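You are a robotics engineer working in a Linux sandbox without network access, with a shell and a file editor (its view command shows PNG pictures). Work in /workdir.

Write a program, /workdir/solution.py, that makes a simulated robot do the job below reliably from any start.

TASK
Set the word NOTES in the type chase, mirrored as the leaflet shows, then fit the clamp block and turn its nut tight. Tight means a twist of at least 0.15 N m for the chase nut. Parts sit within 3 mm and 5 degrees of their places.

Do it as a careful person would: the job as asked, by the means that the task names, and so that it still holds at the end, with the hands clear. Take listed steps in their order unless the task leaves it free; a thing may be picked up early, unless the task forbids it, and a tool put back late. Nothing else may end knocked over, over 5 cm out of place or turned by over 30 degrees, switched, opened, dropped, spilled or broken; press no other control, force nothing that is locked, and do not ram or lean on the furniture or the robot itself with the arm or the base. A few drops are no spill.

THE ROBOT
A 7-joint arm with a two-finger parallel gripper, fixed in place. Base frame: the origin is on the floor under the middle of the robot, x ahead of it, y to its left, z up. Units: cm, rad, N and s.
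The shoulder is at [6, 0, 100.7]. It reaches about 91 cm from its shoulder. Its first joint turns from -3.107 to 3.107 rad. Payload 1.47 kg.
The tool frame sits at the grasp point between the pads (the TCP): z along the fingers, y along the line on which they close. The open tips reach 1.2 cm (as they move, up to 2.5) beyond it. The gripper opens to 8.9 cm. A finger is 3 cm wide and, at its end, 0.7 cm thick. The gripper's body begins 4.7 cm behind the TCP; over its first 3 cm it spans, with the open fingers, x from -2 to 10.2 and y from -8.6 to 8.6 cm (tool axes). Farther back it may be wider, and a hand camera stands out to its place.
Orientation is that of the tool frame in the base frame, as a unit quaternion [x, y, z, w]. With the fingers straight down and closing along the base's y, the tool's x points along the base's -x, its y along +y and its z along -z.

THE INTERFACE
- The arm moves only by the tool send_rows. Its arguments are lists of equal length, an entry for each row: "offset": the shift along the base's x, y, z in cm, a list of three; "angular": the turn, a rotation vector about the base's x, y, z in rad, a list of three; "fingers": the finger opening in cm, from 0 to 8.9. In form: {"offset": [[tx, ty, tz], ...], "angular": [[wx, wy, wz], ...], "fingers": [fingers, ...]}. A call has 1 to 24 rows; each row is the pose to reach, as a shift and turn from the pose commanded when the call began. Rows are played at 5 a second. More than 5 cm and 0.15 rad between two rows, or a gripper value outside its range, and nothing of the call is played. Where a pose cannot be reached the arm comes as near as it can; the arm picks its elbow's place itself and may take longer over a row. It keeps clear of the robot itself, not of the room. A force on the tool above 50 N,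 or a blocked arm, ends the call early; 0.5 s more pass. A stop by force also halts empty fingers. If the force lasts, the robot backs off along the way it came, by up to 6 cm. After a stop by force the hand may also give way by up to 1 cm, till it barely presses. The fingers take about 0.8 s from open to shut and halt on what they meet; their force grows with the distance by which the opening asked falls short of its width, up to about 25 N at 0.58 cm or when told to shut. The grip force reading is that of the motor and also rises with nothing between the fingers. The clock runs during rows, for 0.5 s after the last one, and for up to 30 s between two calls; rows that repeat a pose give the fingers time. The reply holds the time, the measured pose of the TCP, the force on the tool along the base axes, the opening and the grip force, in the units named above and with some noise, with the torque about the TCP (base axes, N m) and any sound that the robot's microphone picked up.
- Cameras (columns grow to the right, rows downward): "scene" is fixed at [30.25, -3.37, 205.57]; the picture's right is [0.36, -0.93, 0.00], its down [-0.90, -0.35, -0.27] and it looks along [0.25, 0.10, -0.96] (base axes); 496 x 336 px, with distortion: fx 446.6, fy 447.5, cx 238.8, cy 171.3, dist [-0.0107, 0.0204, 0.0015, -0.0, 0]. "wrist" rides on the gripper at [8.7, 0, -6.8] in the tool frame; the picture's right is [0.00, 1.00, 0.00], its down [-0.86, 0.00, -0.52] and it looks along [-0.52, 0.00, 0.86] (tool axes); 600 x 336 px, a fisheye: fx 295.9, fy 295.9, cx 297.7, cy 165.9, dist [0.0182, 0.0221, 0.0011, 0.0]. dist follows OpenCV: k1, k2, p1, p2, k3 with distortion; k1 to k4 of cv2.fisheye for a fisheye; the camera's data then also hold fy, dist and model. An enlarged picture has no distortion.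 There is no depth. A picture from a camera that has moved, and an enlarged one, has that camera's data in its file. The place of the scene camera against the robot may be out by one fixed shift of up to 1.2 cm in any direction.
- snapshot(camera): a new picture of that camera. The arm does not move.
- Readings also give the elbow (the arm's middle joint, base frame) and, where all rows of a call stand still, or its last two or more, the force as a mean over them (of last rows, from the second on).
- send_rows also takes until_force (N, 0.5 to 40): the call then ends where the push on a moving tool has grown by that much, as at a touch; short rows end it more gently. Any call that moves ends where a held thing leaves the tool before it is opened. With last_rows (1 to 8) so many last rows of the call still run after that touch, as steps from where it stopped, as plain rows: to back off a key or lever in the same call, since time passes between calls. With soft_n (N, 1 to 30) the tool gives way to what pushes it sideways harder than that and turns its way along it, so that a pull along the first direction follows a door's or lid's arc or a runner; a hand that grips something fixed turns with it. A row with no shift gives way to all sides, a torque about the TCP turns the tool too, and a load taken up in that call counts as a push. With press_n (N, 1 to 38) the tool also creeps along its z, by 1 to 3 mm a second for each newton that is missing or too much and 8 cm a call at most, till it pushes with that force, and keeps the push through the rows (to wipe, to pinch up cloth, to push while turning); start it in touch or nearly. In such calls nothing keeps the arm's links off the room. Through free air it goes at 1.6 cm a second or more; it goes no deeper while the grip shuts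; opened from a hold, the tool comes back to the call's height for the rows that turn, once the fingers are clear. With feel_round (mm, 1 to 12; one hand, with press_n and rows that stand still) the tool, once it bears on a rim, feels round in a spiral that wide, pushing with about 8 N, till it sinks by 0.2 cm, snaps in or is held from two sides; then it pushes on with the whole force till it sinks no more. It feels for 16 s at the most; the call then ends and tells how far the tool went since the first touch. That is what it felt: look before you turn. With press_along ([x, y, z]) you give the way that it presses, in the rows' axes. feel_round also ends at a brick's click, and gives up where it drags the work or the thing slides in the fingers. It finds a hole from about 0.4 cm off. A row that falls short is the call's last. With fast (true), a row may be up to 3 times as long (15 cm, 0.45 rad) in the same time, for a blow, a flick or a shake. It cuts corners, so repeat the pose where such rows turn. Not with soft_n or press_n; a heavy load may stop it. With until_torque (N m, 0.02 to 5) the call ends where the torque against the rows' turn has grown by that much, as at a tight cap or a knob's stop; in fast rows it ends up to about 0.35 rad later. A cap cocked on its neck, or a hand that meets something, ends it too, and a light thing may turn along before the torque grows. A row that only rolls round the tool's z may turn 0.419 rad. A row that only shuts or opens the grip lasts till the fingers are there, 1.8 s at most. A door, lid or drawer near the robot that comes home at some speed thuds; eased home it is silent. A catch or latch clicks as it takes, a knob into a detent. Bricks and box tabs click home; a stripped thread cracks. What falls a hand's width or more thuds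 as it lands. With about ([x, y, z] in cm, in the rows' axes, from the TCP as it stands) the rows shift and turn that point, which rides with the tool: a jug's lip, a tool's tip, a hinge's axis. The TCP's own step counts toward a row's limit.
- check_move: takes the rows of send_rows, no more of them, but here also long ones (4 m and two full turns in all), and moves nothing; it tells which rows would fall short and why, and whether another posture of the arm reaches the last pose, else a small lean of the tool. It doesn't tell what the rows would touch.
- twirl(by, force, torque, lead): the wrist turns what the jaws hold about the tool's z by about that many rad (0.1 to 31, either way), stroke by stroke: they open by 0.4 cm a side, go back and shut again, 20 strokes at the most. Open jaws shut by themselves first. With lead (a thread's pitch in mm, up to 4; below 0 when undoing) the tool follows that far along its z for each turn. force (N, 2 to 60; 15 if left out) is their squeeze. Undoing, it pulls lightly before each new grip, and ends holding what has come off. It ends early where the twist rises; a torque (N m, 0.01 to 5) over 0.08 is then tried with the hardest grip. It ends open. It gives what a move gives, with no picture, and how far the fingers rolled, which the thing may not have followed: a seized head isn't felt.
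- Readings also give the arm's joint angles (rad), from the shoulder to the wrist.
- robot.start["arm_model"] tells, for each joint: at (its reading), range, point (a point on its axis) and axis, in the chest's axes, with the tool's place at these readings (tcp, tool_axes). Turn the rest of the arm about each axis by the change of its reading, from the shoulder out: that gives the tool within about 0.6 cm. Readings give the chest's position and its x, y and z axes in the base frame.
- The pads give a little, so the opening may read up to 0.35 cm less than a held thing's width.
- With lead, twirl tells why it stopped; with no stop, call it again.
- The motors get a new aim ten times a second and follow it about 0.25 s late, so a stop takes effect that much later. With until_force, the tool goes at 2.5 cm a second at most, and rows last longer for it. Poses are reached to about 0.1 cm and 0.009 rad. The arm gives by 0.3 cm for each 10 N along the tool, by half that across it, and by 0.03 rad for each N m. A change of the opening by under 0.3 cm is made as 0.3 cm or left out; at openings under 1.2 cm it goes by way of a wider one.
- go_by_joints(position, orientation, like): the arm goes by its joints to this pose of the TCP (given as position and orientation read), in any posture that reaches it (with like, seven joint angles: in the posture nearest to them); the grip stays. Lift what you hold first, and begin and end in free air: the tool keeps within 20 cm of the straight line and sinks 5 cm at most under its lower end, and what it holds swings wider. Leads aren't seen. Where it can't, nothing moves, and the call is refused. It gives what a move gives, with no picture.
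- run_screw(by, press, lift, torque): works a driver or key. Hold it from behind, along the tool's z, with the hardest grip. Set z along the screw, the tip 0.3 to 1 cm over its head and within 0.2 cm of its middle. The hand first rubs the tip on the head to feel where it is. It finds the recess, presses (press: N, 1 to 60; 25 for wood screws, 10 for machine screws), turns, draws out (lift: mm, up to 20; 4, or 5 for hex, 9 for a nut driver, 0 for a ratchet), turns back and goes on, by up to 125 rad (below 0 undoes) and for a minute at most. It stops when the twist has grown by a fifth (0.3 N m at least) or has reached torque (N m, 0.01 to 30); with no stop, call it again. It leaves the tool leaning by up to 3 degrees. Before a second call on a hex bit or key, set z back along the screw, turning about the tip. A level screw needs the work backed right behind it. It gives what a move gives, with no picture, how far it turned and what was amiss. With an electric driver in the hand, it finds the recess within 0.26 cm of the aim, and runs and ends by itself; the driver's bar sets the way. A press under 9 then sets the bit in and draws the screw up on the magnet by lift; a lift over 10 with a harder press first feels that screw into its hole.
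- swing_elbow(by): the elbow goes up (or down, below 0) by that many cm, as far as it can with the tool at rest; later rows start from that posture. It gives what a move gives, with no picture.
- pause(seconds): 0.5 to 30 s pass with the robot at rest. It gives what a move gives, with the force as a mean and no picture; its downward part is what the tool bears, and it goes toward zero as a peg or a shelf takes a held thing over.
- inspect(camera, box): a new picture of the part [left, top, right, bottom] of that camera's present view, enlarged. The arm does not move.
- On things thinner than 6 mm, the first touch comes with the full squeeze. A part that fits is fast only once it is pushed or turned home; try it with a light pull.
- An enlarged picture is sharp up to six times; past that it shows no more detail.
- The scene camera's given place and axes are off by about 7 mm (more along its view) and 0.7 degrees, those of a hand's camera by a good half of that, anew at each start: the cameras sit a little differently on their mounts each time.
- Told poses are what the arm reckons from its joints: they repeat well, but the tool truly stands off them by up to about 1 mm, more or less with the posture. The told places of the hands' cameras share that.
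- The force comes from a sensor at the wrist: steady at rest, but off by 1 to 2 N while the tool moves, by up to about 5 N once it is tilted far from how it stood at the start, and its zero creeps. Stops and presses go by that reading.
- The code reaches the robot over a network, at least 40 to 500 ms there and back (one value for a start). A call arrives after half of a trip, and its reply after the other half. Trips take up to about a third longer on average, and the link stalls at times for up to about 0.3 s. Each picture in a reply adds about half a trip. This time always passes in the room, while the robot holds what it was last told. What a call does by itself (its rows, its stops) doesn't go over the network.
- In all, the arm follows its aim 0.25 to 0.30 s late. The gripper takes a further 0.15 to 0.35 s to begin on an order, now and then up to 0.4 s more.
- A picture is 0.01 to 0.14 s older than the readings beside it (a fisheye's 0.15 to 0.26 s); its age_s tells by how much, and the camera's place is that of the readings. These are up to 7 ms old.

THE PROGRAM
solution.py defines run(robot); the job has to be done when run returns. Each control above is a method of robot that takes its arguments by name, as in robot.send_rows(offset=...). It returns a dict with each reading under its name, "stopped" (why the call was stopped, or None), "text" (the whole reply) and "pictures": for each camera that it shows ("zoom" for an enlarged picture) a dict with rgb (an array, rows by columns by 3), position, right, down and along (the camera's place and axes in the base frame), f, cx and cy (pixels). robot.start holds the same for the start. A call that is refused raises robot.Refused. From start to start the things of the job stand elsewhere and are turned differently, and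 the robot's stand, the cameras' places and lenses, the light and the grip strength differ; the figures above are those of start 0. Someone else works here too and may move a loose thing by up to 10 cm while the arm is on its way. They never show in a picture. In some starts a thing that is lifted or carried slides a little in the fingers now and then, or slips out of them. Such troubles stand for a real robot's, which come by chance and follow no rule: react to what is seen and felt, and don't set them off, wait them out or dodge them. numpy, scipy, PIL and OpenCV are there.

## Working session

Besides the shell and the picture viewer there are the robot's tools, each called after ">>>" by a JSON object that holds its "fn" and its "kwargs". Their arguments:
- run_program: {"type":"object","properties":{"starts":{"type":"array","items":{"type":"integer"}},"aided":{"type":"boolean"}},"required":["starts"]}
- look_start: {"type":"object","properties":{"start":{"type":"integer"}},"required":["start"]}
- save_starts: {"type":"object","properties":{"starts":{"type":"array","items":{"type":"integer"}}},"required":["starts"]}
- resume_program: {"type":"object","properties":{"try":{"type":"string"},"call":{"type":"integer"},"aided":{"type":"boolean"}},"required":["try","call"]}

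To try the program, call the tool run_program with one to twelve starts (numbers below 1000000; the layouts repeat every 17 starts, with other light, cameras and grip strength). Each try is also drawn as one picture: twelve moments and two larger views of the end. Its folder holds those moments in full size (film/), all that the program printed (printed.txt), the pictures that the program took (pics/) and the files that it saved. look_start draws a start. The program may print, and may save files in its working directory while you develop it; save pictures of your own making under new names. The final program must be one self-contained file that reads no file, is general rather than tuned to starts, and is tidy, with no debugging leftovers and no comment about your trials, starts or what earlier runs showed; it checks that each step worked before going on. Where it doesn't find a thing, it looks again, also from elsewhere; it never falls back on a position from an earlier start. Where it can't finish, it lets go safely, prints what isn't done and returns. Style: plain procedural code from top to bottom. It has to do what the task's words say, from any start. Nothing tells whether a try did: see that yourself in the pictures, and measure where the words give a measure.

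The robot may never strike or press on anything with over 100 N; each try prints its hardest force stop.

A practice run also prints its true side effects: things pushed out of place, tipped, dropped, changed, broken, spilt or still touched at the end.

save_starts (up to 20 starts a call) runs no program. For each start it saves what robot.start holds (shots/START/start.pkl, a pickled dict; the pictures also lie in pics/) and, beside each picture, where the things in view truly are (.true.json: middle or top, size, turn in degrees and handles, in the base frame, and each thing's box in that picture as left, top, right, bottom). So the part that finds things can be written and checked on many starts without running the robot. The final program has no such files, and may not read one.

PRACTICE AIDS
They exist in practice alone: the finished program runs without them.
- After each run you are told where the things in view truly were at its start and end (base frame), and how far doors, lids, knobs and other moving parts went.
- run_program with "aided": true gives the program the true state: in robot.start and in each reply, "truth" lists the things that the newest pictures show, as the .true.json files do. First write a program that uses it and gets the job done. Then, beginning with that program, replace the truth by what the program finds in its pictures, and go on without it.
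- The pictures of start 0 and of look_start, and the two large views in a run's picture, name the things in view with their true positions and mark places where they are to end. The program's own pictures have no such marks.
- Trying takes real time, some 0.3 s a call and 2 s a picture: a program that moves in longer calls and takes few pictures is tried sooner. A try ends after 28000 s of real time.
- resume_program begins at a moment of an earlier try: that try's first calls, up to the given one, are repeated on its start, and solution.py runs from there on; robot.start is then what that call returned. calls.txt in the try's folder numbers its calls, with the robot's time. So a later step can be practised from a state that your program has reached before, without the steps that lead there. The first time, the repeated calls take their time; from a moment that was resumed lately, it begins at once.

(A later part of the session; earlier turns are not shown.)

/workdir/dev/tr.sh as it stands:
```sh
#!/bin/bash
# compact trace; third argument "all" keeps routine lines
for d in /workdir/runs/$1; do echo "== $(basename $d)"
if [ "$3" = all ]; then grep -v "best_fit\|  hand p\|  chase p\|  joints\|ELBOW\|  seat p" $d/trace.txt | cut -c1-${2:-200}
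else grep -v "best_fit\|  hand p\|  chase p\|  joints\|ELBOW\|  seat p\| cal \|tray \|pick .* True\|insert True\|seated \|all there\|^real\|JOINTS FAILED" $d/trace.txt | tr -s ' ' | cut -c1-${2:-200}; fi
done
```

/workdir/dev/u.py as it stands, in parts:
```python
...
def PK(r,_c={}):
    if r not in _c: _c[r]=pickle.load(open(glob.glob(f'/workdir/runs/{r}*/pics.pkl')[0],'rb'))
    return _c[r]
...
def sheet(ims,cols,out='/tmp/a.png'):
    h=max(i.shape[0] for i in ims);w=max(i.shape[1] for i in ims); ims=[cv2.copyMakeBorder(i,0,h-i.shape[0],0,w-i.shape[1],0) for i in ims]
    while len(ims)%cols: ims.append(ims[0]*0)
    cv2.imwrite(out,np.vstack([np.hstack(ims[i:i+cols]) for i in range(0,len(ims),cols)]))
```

```bash
cd /workdir && dev/tr.sh '045_*' 300; cp dev/candidate_043.py solution.py; md5sum solution.py
```

```text
== 045_start119
 86.8 FORCE send_rows stopped in row 1: the force on the tool passed its limit at 50 N (the readings are from after the stop); the commanded pose is now the measured one [-1.0, 0.4, 4.4] [65.61, 3.42, 80.15] 1.92 ['insert', 'push_home', 'rise', 'rise', 'move']
 88.0 PLAY short stopped in row 1: the force on the tool passed its limit at 50 N (the readings are from after the stop); the commanded pose is now the measured one [0.16 0. ] [-1.0, 0.4, 4.4] [0.08, 0.614, -0.03, 1.677, 0.028, 0.845, -1.525]
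 88.0 TEXT ['stopped in row 1: the force on the tool passed its limit at 50 N (the readings are from after the stop); the commanded pose is now the measured one']
 88.0 FORCE send_rows stopped in row 2: the force on the tool passed its limit at 50 N (the readings are from after the stop); the commanded pose is now the measured one [1.1, 0.3, -0.8] [65.56, 3.4, 80.2] 1.92 ['set_word', 'set_part', 'insert', 'push_home', 'move']
 89.0 PLAY short stopped in row 2: the force on the tool passed its limit at 50 N (the readings are from after the stop); the commanded pose is now the measured one [0.75 0. ] [1.1, 0.3, -0.8] [0.08, 0.614, -0.03, 1.679, 0.028, 0.846, -1.525]
 89.0 TEXT ['stopped in row 2: the force on the tool passed its limit at 50 N (the readings are from after the stop); the commanded pose is now the measured one']
 89.0 FORCE send_rows stopped in row 1: the force on the tool passed its limit at 50 N (the readings are from after the stop); the commanded pose is now the measured one [-2.3, 0.1, 5.1] [65.56, 3.34, 80.15] 1.92 ['set_word', 'set_part', 'insert', 'push_home', 'move']
 89.6 PLAY short stopped in row 1: the force on the tool passed its limit at 50 N (the readings are from after the stop); the commanded pose is now the measured one [0.82 0. ] [-2.3, 0.1, 5.1] [0.079, 0.614, -0.03, 1.681, 0.028, 0.845, -1.525]
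 89.6 TEXT ['stopped in row 1: the force on the tool passed its limit at 50 N (the readings are from after the stop); the commanded pose is now the measured one']
 89.6 FORCE send_rows stopped in row 3: the force on the tool passed its limit at 50 N (the readings are from after the stop); the commanded pose is now the measured one [-0.1, 0.8, -0.2] [65.55, 3.32, 80.2] 1.92 ['set_word', 'set_part', 'insert', 'push_home', 'move']
 90.7 PLAY short stopped in row 3: the force on the tool passed its limit at 50 N (the readings are from after the stop); the commanded pose is now the measured one [0.83 0. ] [-0.1, 0.8, -0.2] [0.079, 0.611, -0.03, 1.682, 0.028, 0.845, -1.527]
 90.7 TEXT ['stopped in row 3: the force on the tool passed its limit at 50 N (the readings are from after the stop); the commanded pose is now the measured one']
 94.0 NOT AT SEAT p22 type S [0.95] False
 106.2 ANYWAY [23, 24, 25] type S [65.56 4.91 77.46] 0.95 mid [65.54 4.44 77.39] up [0.01 0.01 1. ] z [-0.01 0.01 1. ]
 196.3 FORCE send_rows stopped in row 17: the force on the tool passed its limit at 50 N (the readings are from after the stop); the commanded pose is now the measured one [0.1, 0.1, 0.6] [65.59, 2.25, 80.23] 1.89 ['run', 'set_word', 'set_part', 'insert', 'move']
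 200.2 PLAY short stopped in row 17: the force on the tool passed its limit at 50 N (the readings are from after the stop); the commanded pose is now the measured one [0.69 0. ] [0.1, 0.1, 0.6] [-0.407, 0.686, 0.538, 1.672, -0.428, 0.894, -1.286]
 200.2 TEXT ['stopped in row 17: the force on the tool passed its limit at 50 N (the readings are from after the stop); the commanded pose is now the measured one']
 200.2 FORCE send_rows stopped in row 1: the force on the tool passed its limit at 50 N (the readings are from after the stop); the commanded pose is now the measured one [-0.3, 0.3, 1.4] [65.58, 2.23, 80.16] 1.89 ['insert', 'push_home', 'rise', 'rise', 'move']
 200.8 PLAY short stopped in row 1: the force on the tool passed its limit at 50 N (the readings are from after the stop); the commanded pose is now the measured one [0.13 0. ] [-0.3, 0.3, 1.4] [-0.407, 0.688, 0.538, 1.674, -0.429, 0.892, -1.286]
 200.8 TEXT ['stopped in row 1: the force on the tool passed its limit at 50 N (the readings are from after the stop); the commanded pose is now the measured one']
 200.8 FORCE send_rows stopped in row 1: the force on the tool passed its limit at 50 N (the readings are from after the stop); the commanded pose is now the measured one [-0.5, -0.1, 1.5] [65.54, 2.21, 80.15] 1.89 ['set_word', 'set_part', 'insert', 'push_home', 'move']
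 202.1 PLAY short stopped in row 1: the force on the tool passed its limit at 50 N (the readings are from after the stop); the commanded pose is now the measured one [0.74 0. ] [-0.5, -0.1, 1.5] [-0.407, 0.686, 0.538, 1.674, -0.428, 0.894, -1.286]
 202.1 TEXT ['stopped in row 1: the force on the tool passed its limit at 50 N (the readings are from after the stop); the commanded pose is now the measured one']
 203.4 FORCE send_rows stopped in row 1: the force on the tool passed its limit at 50 N (the readings are from after the stop); the commanded pose is now the measured one [-2.7, 1.1, 7.7] [65.45, 2.26, 80.14] 1.89 ['set_word', 'set_part', 'insert', 'push_home', 'move']
 204.6 PLAY short stopped in row 1: the force on the tool passed its limit at 50 N (the readings are from after the stop); the commanded pose is now the measured one [0.71 0. ] [-2.7, 1.1, 7.7] [-0.408, 0.684, 0.539, 1.677, -0.428, 0.894, -1.286]
 204.6 TEXT ['stopped in row 1: the force on the tool passed its limit at 50 N (the readings are from after the stop); the commanded pose is now the measured one']
 204.6 FORCE send_rows stopped in row 1: the force on the tool passed its limit at 50 N (the readings are from after the stop); the commanded pose is now the measured one [0.2, 0.4, 0.7] [65.42, 2.19, 80.15] 2.92 ['set_word', 'set_part', 'leave_at_seat', 'let_go', 'set_fingers']
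 205.4 PLAY short stopped in row 1: the force on the tool passed its limit at 50 N (the readings are from after the stop); the commanded pose is now the measured one [0.08 0. ] [0.2, 0.4, 0.7] [-0.408, 0.684, 0.538, 1.677, -0.428, 0.892, -1.286]
 205.4 TEXT ['stopped in row 1: the force on the tool passed its limit at 50 N (the readings are from after the stop); the commanded pose is now the measured one']
 207.1 NOT AT SEAT p42 type E [0.98] False
 219.5 ANYWAY [43, 44, 45] type E [65.45 3.6 77.47] 0.95 mid [65.42 3.15 77.45] up [-0. -0.01 1. ] z [ 0.01 -0. 1. ]
 282.4 GRIP type T lean 0.05 roll 0.05 2.97
 295.6 GRIP type T lean 0.05 roll 0.05 2.97
 419.7 GRIP clamp block lean 0.01 roll -0.01 2.98
 430.7 GRIP clamp block lean 0.01 roll -0.01 2.98
 455.7 felt [ 0.01 -0. 0. ] [-0.4, -0.4, -1.1]
 698.9 twist 0.300 turns 6.00 0.29/2.32
8f8b734ad1932c222a83afe8cbecdc27  solution.py
```

```bash
cd /workdir && grep -v "FORCE\|TEXT\|PLAY short\|best_fit\|joints\|ELBOW" runs/045_start119/trace.txt | tr -s ' ' | cut -c1-170 | head -75; echo; grep -h "insert True" runs/039_*/trace.txt | tr -s ' ' | head -14; cat > dev/w4.py <<'E'
exec(open('/workdir/dev/u.py').read())
P=PK('045_start119')
ims=[]
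for i in (19,20,21,22,41,42):
    im=P[i]['rgb'][:,:,::-1].astype('u1'); k=480/max(im.shape[:2]); ims.append(cv2.resize((255*(im/255.)**.7).astype('u1'),None,fx=k,fy=k))
sheet(ims,3)
E
python3 dev/w4.py
```

```text
 15.3 cal True [-0.01 -0.03 -0.11] [0. 0.2 0.3]
 50.6 tray [69.31 26.61 73.91] [ 0. -0. -77.4]
 63.8 chase [65.79 -1.98 73.96] [ 0. 0. -90.] cal [-0.01 0.04 -0.12] [0.3 0.2 0.3]
 75.6 pick type S True 1.92
 75.6 hand p20 [0.95 0.96 0.96 0.96 0.96 0.96 0.96] [-0.05 -0. -0. ] [-0.2 0. 0.6] 1.92
 78.9 hand p21 [0.93 0.95 0.95 0.95 0.95 0.95 0.95] [ 0. -0. -0.] [-0. 0. 0.] 1.92
 78.9 chase p21 [0.77 0.77] [-0. -0.01 0. ] [0. 0. 0.1]
 90.7 insert True [ 0.38 -0.2 0.09]
 94.0 chase p22 [0.43 0.77] [ 0. -0.15 0. ] [0. 0. 0.5]
 94.0 NOT AT SEAT p22 type S [0.95] False
 106.2 ANYWAY [23, 24, 25] type S [65.56 4.91 77.46] 0.95 mid [65.54 4.44 77.39] up [0.01 0.01 1. ] z [-0.01 0.01 1. ]
 143.1 pick type S True 1.89
 143.1 hand p27 [0.9 0.94 0.94 0.94 0.94 0.94 0.94] [-0.01 0.02 -0. ] [ 0.5 -0. 0.7] 1.89
 145.1 hand p28 [0.9 0.95 0.95 0.95 0.95 0.95 0.95] [ 0. -0. -0.] [-0. -0. -0.2] 1.89
 145.1 chase p28 [0.76 0.76] [0. 0.01 0. ] [0. 0. 0.]
 156.6 insert True [-0.08 0. 0.11]
 159.9 chase p29 [0.81 0.81] [ 0.01 -0.01 0. ] [0. 0. 0.1]
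 159.9 seat p29 type S [0.95] [ 0. -0.03 0. ] [ 0. -0. -0.8]
 159.9 seated type S [ 0. -0.03 0. ] [ 0. -0. -0.8]
 188.2 pick type E True 1.89
 188.2 hand p40 [0.99 0.99 0.99 0.99 0.99 0.99 0.99] [ 0. -0.01 0. ] [-0.4 0. -0.1] 1.89
 192.2 hand p41 [0.93 0.93 0.93 0.93 0.93 0.93 0.93] [-0.01 -0. 0. ] [0.1 0. 0.2] 1.89
 192.2 chase p41 [0.78 0.78] [-0.02 0.04 -0. ] [0. 0. 0.1]
 204.6 insert True [ 0.24 -0.14 0. ]
 207.1 chase p42 [0.53 0.72] [ 0. -0.11 0. ] [0. 0. 0.2]
 207.1 NOT AT SEAT p42 type E [0.98] False
 219.5 ANYWAY [43, 44, 45] type E [65.45 3.6 77.47] 0.95 mid [65.42 3.15 77.45] up [-0. -0.01 1. ] z [ 0.01 -0. 1. ]
 257.7 pick type E True 1.89
 257.7 hand p47 [0.95 0.95 0.95 0.95 0.95 0.95 0.95] [-0.05 0. -0. ] [-0.1 0. -0. ] 1.89
 259.8 hand p48 [0.93 0.94 0.94 0.94 0.94 0.94 0.94] [-0. -0. -0.] [ 0. 0. -0.] 1.89
 259.8 chase p48 [0.79 0.79] [-0.01 -0. 0. ] [0. 0. 0.2]
 271.9 insert True [-0.06 -0.02 0.07]
 275.2 chase p49 [0.81 0.81] [-0.02 -0.01 0. ] [0. 0. 0.]
 275.2 seat p49 type E [0.97] [-0.04 -0.04 -0. ] [-0. 0. 0.4]
 275.2 seated type E [-0.04 -0.04 -0. ] [-0. 0. 0.4]
 282.4 GRIP type T lean 0.05 roll 0.05 2.97
 295.6 GRIP type T lean 0.05 roll 0.05 2.97
 303.5 pick type T True 1.89
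 303.5 hand p58 [0.95 0.97 0.97 0.97 0.97 0.97 0.97] [ 0.05 -0.02 -0. ] [-0.7 0. -0.1] 1.89
 307.5 hand p59 [0.9 0.94 0.95 0.94 0.94 0.95 0.94] [-0. 0. -0.] [ 0.1 -0. -0.1] 1.89
 307.5 chase p59 [0.77 0.77] [0.01 0.03 0. ] [0. 0. 0.2]
 319.4 insert True [-0.02 -0.01 0.1 ]
 322.7 chase p60 [0.83 0.82] [ 0.01 -0.02 0. ] [0. 0. 0.1]
 322.7 seat p60 type T [0.94] [-0.05 -0.04 0. ] [-0. 0. -0.]
 322.7 seated type T [-0.05 -0.04 0. ] [-0. 0. -0.]
 335.3 pick type O True 1.89
 335.3 hand p62 [0.98 0.98 0.98 0.98 0.98 0.98 0.98] [-0.02 -0. -0. ] [0. 0. 0.2] 1.89
 338.7 hand p63 [0.96 0.97 0.97 0.97 0.97 0.97 0.97] [ 0. -0. -0.] [-0.1 0. -0.1] 1.89
 338.7 chase p63 [0.88 0.88] [-0.02 0.01 0. ] [ 0. 0. -0.1]
 350.8 insert True [-0.08 -0. 0.11]
 354.1 chase p64 [0.85 0.85] [-0. 0. 0.] [0. 0. 0.1]
 354.1 seat p64 type O [0.98] [-0.02 -0.03 -0.01] [ 0. 0. -1.]
 354.1 seated type O [-0.02 -0.03 -0.01] [ 0. 0. -1.]
 376.6 pick type N True 1.89
 376.6 hand p69 [0.96 0.97 0.97 0.97 0.97 0.97 0.97] [-0.01 -0. -0. ] [-0.2 -0. -0. ] 1.89
 379.8 hand p70 [0.9 0.89 0.89 0.89 0.89 0.89 0.89] [-0. 0. -0.] [ 0.1 0. -0.1] 1.89
 379.8 chase p70 [0.88 0.88] [ 0.06 -0. 0. ] [ 0. 0. -0.]
 392.0 insert True [-0.13 0.03 0.05]
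 395.3 chase p71 [0.87 0.87] [-0.02 0.01 0. ] [ 0. 0. -0.1]
 395.3 seat p71 type N [0.97] [-0.03 0. -0.01] [0. 0. 0.1]
 395.3 seated type N [-0.03 0. -0.01] [0. 0. 0.1]
 402.9 chase [65.55 -1.9 73.96] [ 0. -0. -88.4] cal [-0.01 0.07 -0.13] [0.5 0.2 0.3]
 412.9 seat p74 type S [0.94] [0.03 0.03 0. ] [-0. 0. 0.3]
 412.9 seat p74 type E [0.93] [ 0.06 -0.02 -0. ] [-0. 0. 0.1]
 412.9 seat p74 type T [0.94] [ 0.04 -0.02 0. ] [-0. -0. -0.]
 412.9 seat p74 type O [0.91] [ 0.02 -0.02 -0.01] [ 0. 0. -1.4]
 412.9 seat p74 type N [0.94] [ 0.01 -0. -0.01] [-0. 0. 0.]
 412.9 all there []
 419.7 GRIP clamp block lean 0.01 roll -0.01 2.98
 430.7 GRIP clamp block lean 0.01 roll -0.01 2.98
 438.7 pick clamp block True 1.92
 438.7 hand p80 [0.91 0.92 0.8 0.8 0.92 0.8 0.67] [-0.04 -0.01 -0. ] [-0.1 0. -0.2] 1.92
 447.6 hand p81 [0.9 0.91 0.83 0.86 0.91 0.83 0.41] [-0. 0. -0.] [ 0.1 -0. -0. ] 1.92
 447.6 chase p81 [0.92 0.92] [0.06 0. 0. ] [ 0. -0. -0.1]
 455.7 felt [ 0.01 -0. 0. ] [-0.4, -0.4, -1.1]

 137.1 insert True [ 0.04 -0.04 0.02]
 176.2 insert True [-0.11 -0.02 0.15]
 213.8 insert True [-0.03 0.02 0.02]
 264.2 insert True [-0.01 0.02 0.02]
 314.3 insert True [0.03 0.02 0.16]
 410.6 insert True [ 0.02 -0.04 0.07]
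 483.1 insert True [-0.13 -0.11 0.14]
 101.6 insert True [-0.01 0.02 0.18]
 135.7 insert True [-0.01 0.01 0.11]
 170.4 insert True [0.1 0.03 0.19]
 203.0 insert True [0.04 0.02 0.18]
 240.1 insert True [ 0.04 -0.07 0.1 ]
 301.0 insert True [-0.01 0.03 0.05]
 328.5 insert True [-0.02 -0.03 0.1 ]
```

View /tmp/a.png

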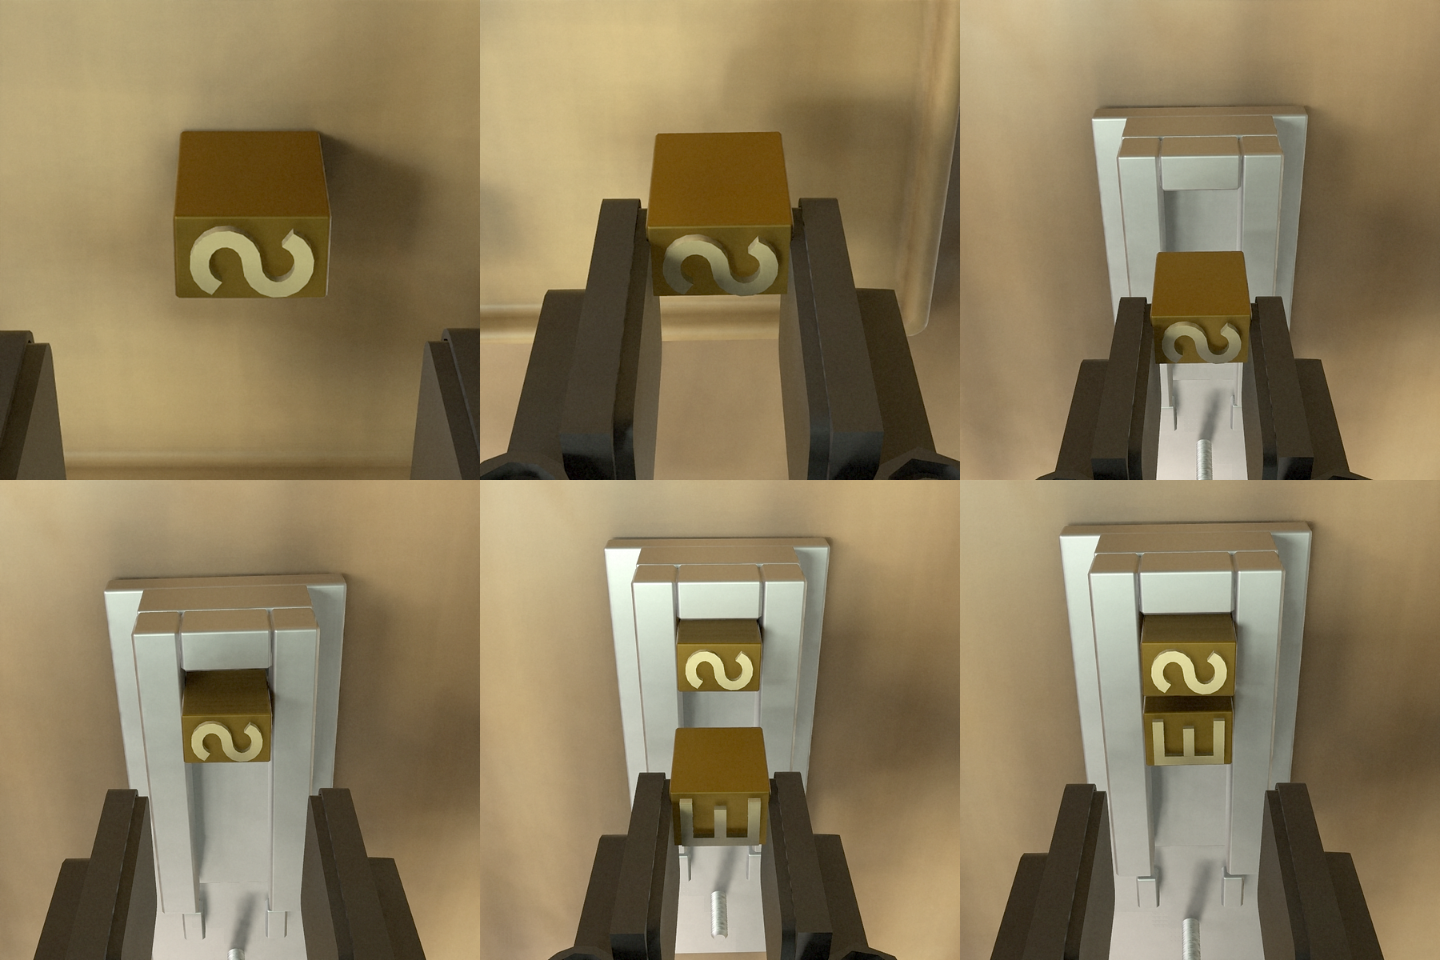

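```bash
cd /workdir && awk '$2>76 && $2<96' runs/045_start119/calls.txt | tr '\n' ';'; grep -n "SEATS = \|^SEATS" -B8 -A6 src/b_models.py | head -50; cat > solution.py <<'E'
def show(tag, r):
    print(tag, r['t'], r['position'], r['wrist_force'], r['moment'], r['grip_width'], r['grasp_force'], (r['stopped'] or '')[:60])
def run(robot):
    show('start', robot.start)
    def go(tag, x, y, z, n=3, **k):
        r = robot.send_rows(offset=[[x, y, z]] * n, angular=[[0, 0, 0]] * n, fingers=[0] * n, **k); show(tag, r); return r
    r = robot.send_rows(offset=[[0, 0, -0.118 * (i + 1)] for i in range(18)], angular=[[0, 0, 0]] * 18, fingers=[0] * 18, until_force=4); show('down', r)
    for _ in range(3): go('still', 0, 0, 0, 5)
    for _ in range(3): go('up', 0, 0, 0.06)
    for _ in range(6): go('down', 0, 0, -0.06)
    for _ in range(6): go('up', 0, 0, 0.06)
E
```

```text
51 78.9 s send_rows;52 79.0 s inspect;53 81.8 s send_rows;54 83.1 s send_rows;55 86.8 s send_rows;56 88.0 s send_rows;57 89.0 s send_rows;58 89.6 s send_rows;59 90.7 s send_rows;60 92.3 s send_rows;61 94.0 s send_rows;62 94.1 s inspect;217-    return places
218-
219-
220-TYPES = {letter: type_model(letter) for letter in TYPE_WIDTH}
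221-CHASE, TRAY, BLOCK, NUT = chase_model(), tray_model(), block_model(), nut_model()
222-BORE = model("bore", NUT.boxes, bore_edges())
223-BRASS = [*TYPES.values(), NUT]
224-TWO_WAY_TYPES = [TYPES[letter] for letter in "NOSH"]
225:SEATS = seats()
226-PAD = np.array([(x, 0, TIP - back) for x in np.arange(-1.45, 1.5, PAD_CELL) for back in np.arange(0.05, 2, PAD_CELL)])
227-HAND_CORNERS = np.vstack([corners(box) for box in finger_boxes(2) + [(-2, 11.2, -5, 5, -9, -4.7)]])
228-RESTS = {part: rests(part) for part in [*BRASS, BLOCK]}
229-
```

>>> {"fn": "resume_program", "kwargs": {"try": "045_start119", "call": 54}}

```text
start 119: the program ran to its end; ended at 106 s after 19 calls; force stops 15, the hardest at 50 N; side effects: type s is still touched; picture: runs/046_start119/film.png
truly, at the start (base frame, cm): letter s type middle [73.6, 22.7, 75.7], turned -77.0 degrees; letter e type middle [64.5, 33.5, 75.7], turned -77.0 degrees; letter t type middle [71.4, 32.5, 75.7], turned -77.0 degrees; letter o type middle [66.6, 23.7, 75.7], turned -77.0 degrees; letter n type middle [67.7, 18.9, 75.7], turned -77.0 degrees; clamp block middle [75.7, -20.6, 75.5], turned 28.0 degrees; chase nut middle [68.0, -15.9, 74.7], turned 85.0 degrees; letter m type middle [65.5, 28.6, 75.7], turned -77.0 degrees; type chase middle [65.8, -2.0, 75.8], turned -90.0 degrees; type tray middle [69.3, 26.9, 74.5], turned -77.0 degrees; letter h type middle [72.5, 27.6, 75.7], turned -77.0 degrees
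truly, at the end (base frame, cm): letter s type middle [65.5, 4.3, 77.9], turned -90.0 degrees; letter e type middle [64.5, 33.5, 75.7], turned -77.0 degrees; letter t type middle [71.4, 32.5, 75.7], turned -77.0 degrees; letter o type middle [66.6, 23.7, 75.7], turned -77.0 degrees; letter n type middle [67.7, 18.9, 75.7], turned -77.0 degrees; clamp block middle [75.7, -20.6, 75.5], turned 28.0 degrees; chase nut middle [68.0, -15.9, 74.7], turned 85.0 degrees; type chase middle [65.6, -2.0, 75.8], turned -89.0 degrees; type tray middle [69.3, 26.9, 74.5], turned -77.0 degrees; letter h type middle [72.5, 27.6, 75.7], turned -77.0 degrees; letter m type middle [65.5, 28.6, 75.7], turned -77.0 degrees; leaflet middle [93.2, 0.1, 87.3], turned -91.0 degrees
start 83.1 [65.71, 3.48, 81.64] [-0.4, 0.3, -0.4] [-0.06, -0.05, 0.0] 1.92 27.7 
down 86.6 [65.72, 3.37, 80.16] [0.5, 0.1, 0.1] [-0.01, -0.07, -0.02] 1.92 27.7 stopped in row 15: the force on the tool passed its limit at
still 87.2 [65.68, 3.4, 80.15] [-4.9, 1.8, 8.7] [-0.37, 0.03, -0.04] 1.92 28.0 stopped in row 1: the force on the tool passed its limit at 
still 88.1 [65.72, 3.36, 80.18] [0.3, 0.0, 0.1] [0.0, 0.02, 0.0] 1.92 28.5 stopped in row 2: the force on the tool passed its limit at 
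still 89.1 [65.7, 3.4, 80.33] [0.5, 0.5, 0.1] [-0.06, 0.04, -0.02] 1.92 28.3 stopped in row 3: the force on the tool passed its limit at 
up 90.0 [65.71, 3.3, 80.23] [0.0, 0.0, 0.6] [-0.01, -0.03, -0.01] 1.92 28.2 stopped in row 2: the force on the tool passed its limit at 
up 90.8 [65.68, 3.29, 80.2] [0.7, 0.0, 0.1] [0.0, 0.1, -0.01] 1.92 27.6 stopped in row 1: the force on the tool passed its limit at 
up 91.8 [65.65, 3.33, 80.34] [0.3, 0.7, 0.8] [-0.07, 0.03, -0.01] 1.92 27.2 stopped in row 2: the force on the tool passed its limit at 
down 92.9 [65.65, 3.28, 80.21] [0.1, 0.5, 0.9] [-0.08, -0.03, 0.0] 1.92 28.1 stopped in row 3: the force on the tool passed its limit at 
down 93.9 [65.66, 3.28, 80.2] [0.2, 0.6, 0.4] [-0.1, 0.02, 0.0] 1.92 28.1 stopped in row 3: the force on the tool passed its limit at 
down 95.9 [65.58, 3.24, 80.2] [0.4, 0.4, 0.4] [-0.09, 0.04, -0.01] 1.92 27.7 stopped in row 3: the force on the tool passed its limit at 
down 97.0 [65.55, 3.22, 80.17] [-0.4, 0.1, 0.3] [-0.02, -0.06, 0.0] 1.92 28.2 stopped in row 3: the force on the tool passed its limit at 
down 97.9 [65.55, 3.23, 80.19] [0.7, 0.3, 0.4] [-0.06, 0.07, 0.0] 1.92 27.7 stopped in row 2: the force on the tool passed its limit at 
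down 98.7 [65.53, 3.24, 80.25] [-0.7, 0.5, 0.4] [-0.09, -0.08, 0.0] 1.92 28.3 stopped in row 1: the force on the tool passed its limit at 
up 99.6 [65.54, 3.2, 80.18] [0.4, 0.6, -0.6] [-0.08, 0.06, -0.01] 1.92 28.3 stopped in row 2: the force on the tool passed its limit at 
up 100.5 [65.52, 3.19, 80.19] [0.3, 0.4, -0.4] [-0.07, 0.04, -0.01] 1.92 27.9 stopped in row 2: the force on the tool passed its limit at 
up 101.8 [65.5, 3.24, 80.2] [0.3, 0.0, -0.8] [-0.01, 0.05, -0.01] 1.92 27.3 
up 103.0 [65.49, 3.23, 80.32] [0.2, 0.0, -0.9] [-0.01, 0.03, -0.01] 1.92 28.1 
up 104.3 [65.49, 3.23, 80.36] [-0.1, 0.1, -1.1] [-0.01, -0.01, -0.01] 1.92 27.9 
up 105.5 [65.49, 3.22, 80.46] [0.2, 0.0, -1.1] [-0.01, 0.04, -0.01] 1.92 27.8
```

```bash
cd /workdir && cp dev/candidate_043.py solution.py; sed -n 200,218p src/b_models.py; grep -n "def chase_model" -A22 src/b_models.py
```

```text
    turns, rest = max(RESTS[part], key=lambda way: way[1][2, :3] @ pose[2, :3])
    up = pose[:3, :3] @ rest[2, :3]
    return turns, leaned(pose, apply(pose, part.middle), unit(np.cross(up, UP)) * np.arccos(min(up[2], 1)))


def upright(pose):
    return pose[2, 2] > 0.99


def seats():
    """Where each part sits in the chase, in the order in which they go in."""
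    places, filled = {}, CHANNEL_END
    for letter in reversed(WORD):
        places[TYPES[letter]] = frame((filled + TYPE_WIDTH[letter] / 2, 0, CHANNEL_FLOOR + 0.2))
        filled += TYPE_WIDTH[letter] + 0.02
    places[BLOCK] = frame((STUD_X - HOLE_X - BLOCK_PLAY, 0, PLATE_TOP + 0.2))
    places[NUT] = frame((STUD_X, 0, STUD_TOP - 0.45))
    return places

100:def chase_model():
101-    boxes = [(-8.5, 8.5, -3, 3, 0, PLATE_TOP), (-8.5, 0.1, -2, 2, PLATE_TOP, CHANNEL_FLOOR),
102-             (-8.5, 0.1, 1, 2, CHANNEL_FLOOR, CHANNEL_TOP), (-8.5, 0.1, -2, -1, CHANNEL_FLOOR, CHANNEL_TOP),
103-             (-8.5, CHANNEL_END, -1, 1, CHANNEL_FLOOR, CHANNEL_TOP),
104-             (2.2, 3.6, 1.04, 1.66, PLATE_TOP, 1.38), (2.2, 3.6, -1.66, -1.04, PLATE_TOP, 1.38)]
105-    edges = [e for box in boxes for e in box_edges(box, 0.07, 0.2) if e[:, 2].max() > box[4] + 0.1]
106-    edges += loop_edges(circle(STUD_X, 0.19, 12), STUD_TOP)
107-    return model("chase", boxes + [(STUD_X - 0.3, STUD_X + 0.3, -0.3, 0.3, 0, STUD_TOP)], edges)
108-
109-
110-def tray_model():
111-    rims = [(-11, 11, 7, 7.5, 0, 1.1), (-11, 11, -7.5, -7, 0, 1.1), (-11, -10.5, -7.5, 7.5, 0, 1.1),
112-            (10.5, 11, -7.5, 7.5, 0, 1.1)]
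113-    edges = [e for rim in rims for e in box_edges(rim, 0.03, 0.3) if e[:, 2].min() > 1]
114-    return model("tray", [(-11, 11, -7.5, 7.5, 0, TRAY_FLOOR)] + rims, edges)
115-
116-
117-def block_model():
118-    half = BLOCK_WIDTH / 2
119-    head = (BLOCK_FACE, BLOCK_FACE + BLOCK_HEAD, -half, half, 0, BLOCK_HEIGHT)
120-    tongue = (BLOCK_FACE + 0.1, -BLOCK_FACE, -half, half, 0, TONGUE_TOP)
121-    edges = box_edges(head, 0.04) + [e[e[:, 0] > head[1]] for e in box_edges(tongue, 0.02)]
122-    edges += loop_edges(circle(HOLE_X, 0.37), TONGUE_TOP)
```

```bash
cd /workdir && md5sum solution.py dev/candidate_043.py && wc -l src/* && cat mk.sh && ls | head -80
```

```text
8f8b734ad1932c222a83afe8cbecdc27  solution.py
8f8b734ad1932c222a83afe8cbecdc27  dev/candidate_043.py
  136 src/a_head.py
  229 src/b_models.py
  193 src/c_fit.py
  280 src/d_motion.py
  329 src/e_search.py
  524 src/f_work.py
 1691 total
#!/bin/bash
# usage: mk.sh extra files...
cd /workdir; cat src/*.py "$@" > solution.py; python3 -c "import ast;ast.parse(open('solution.py').read())"
dev
mk.sh
mont.py
old
pics
runs
shots
solution.py
src
start0
```

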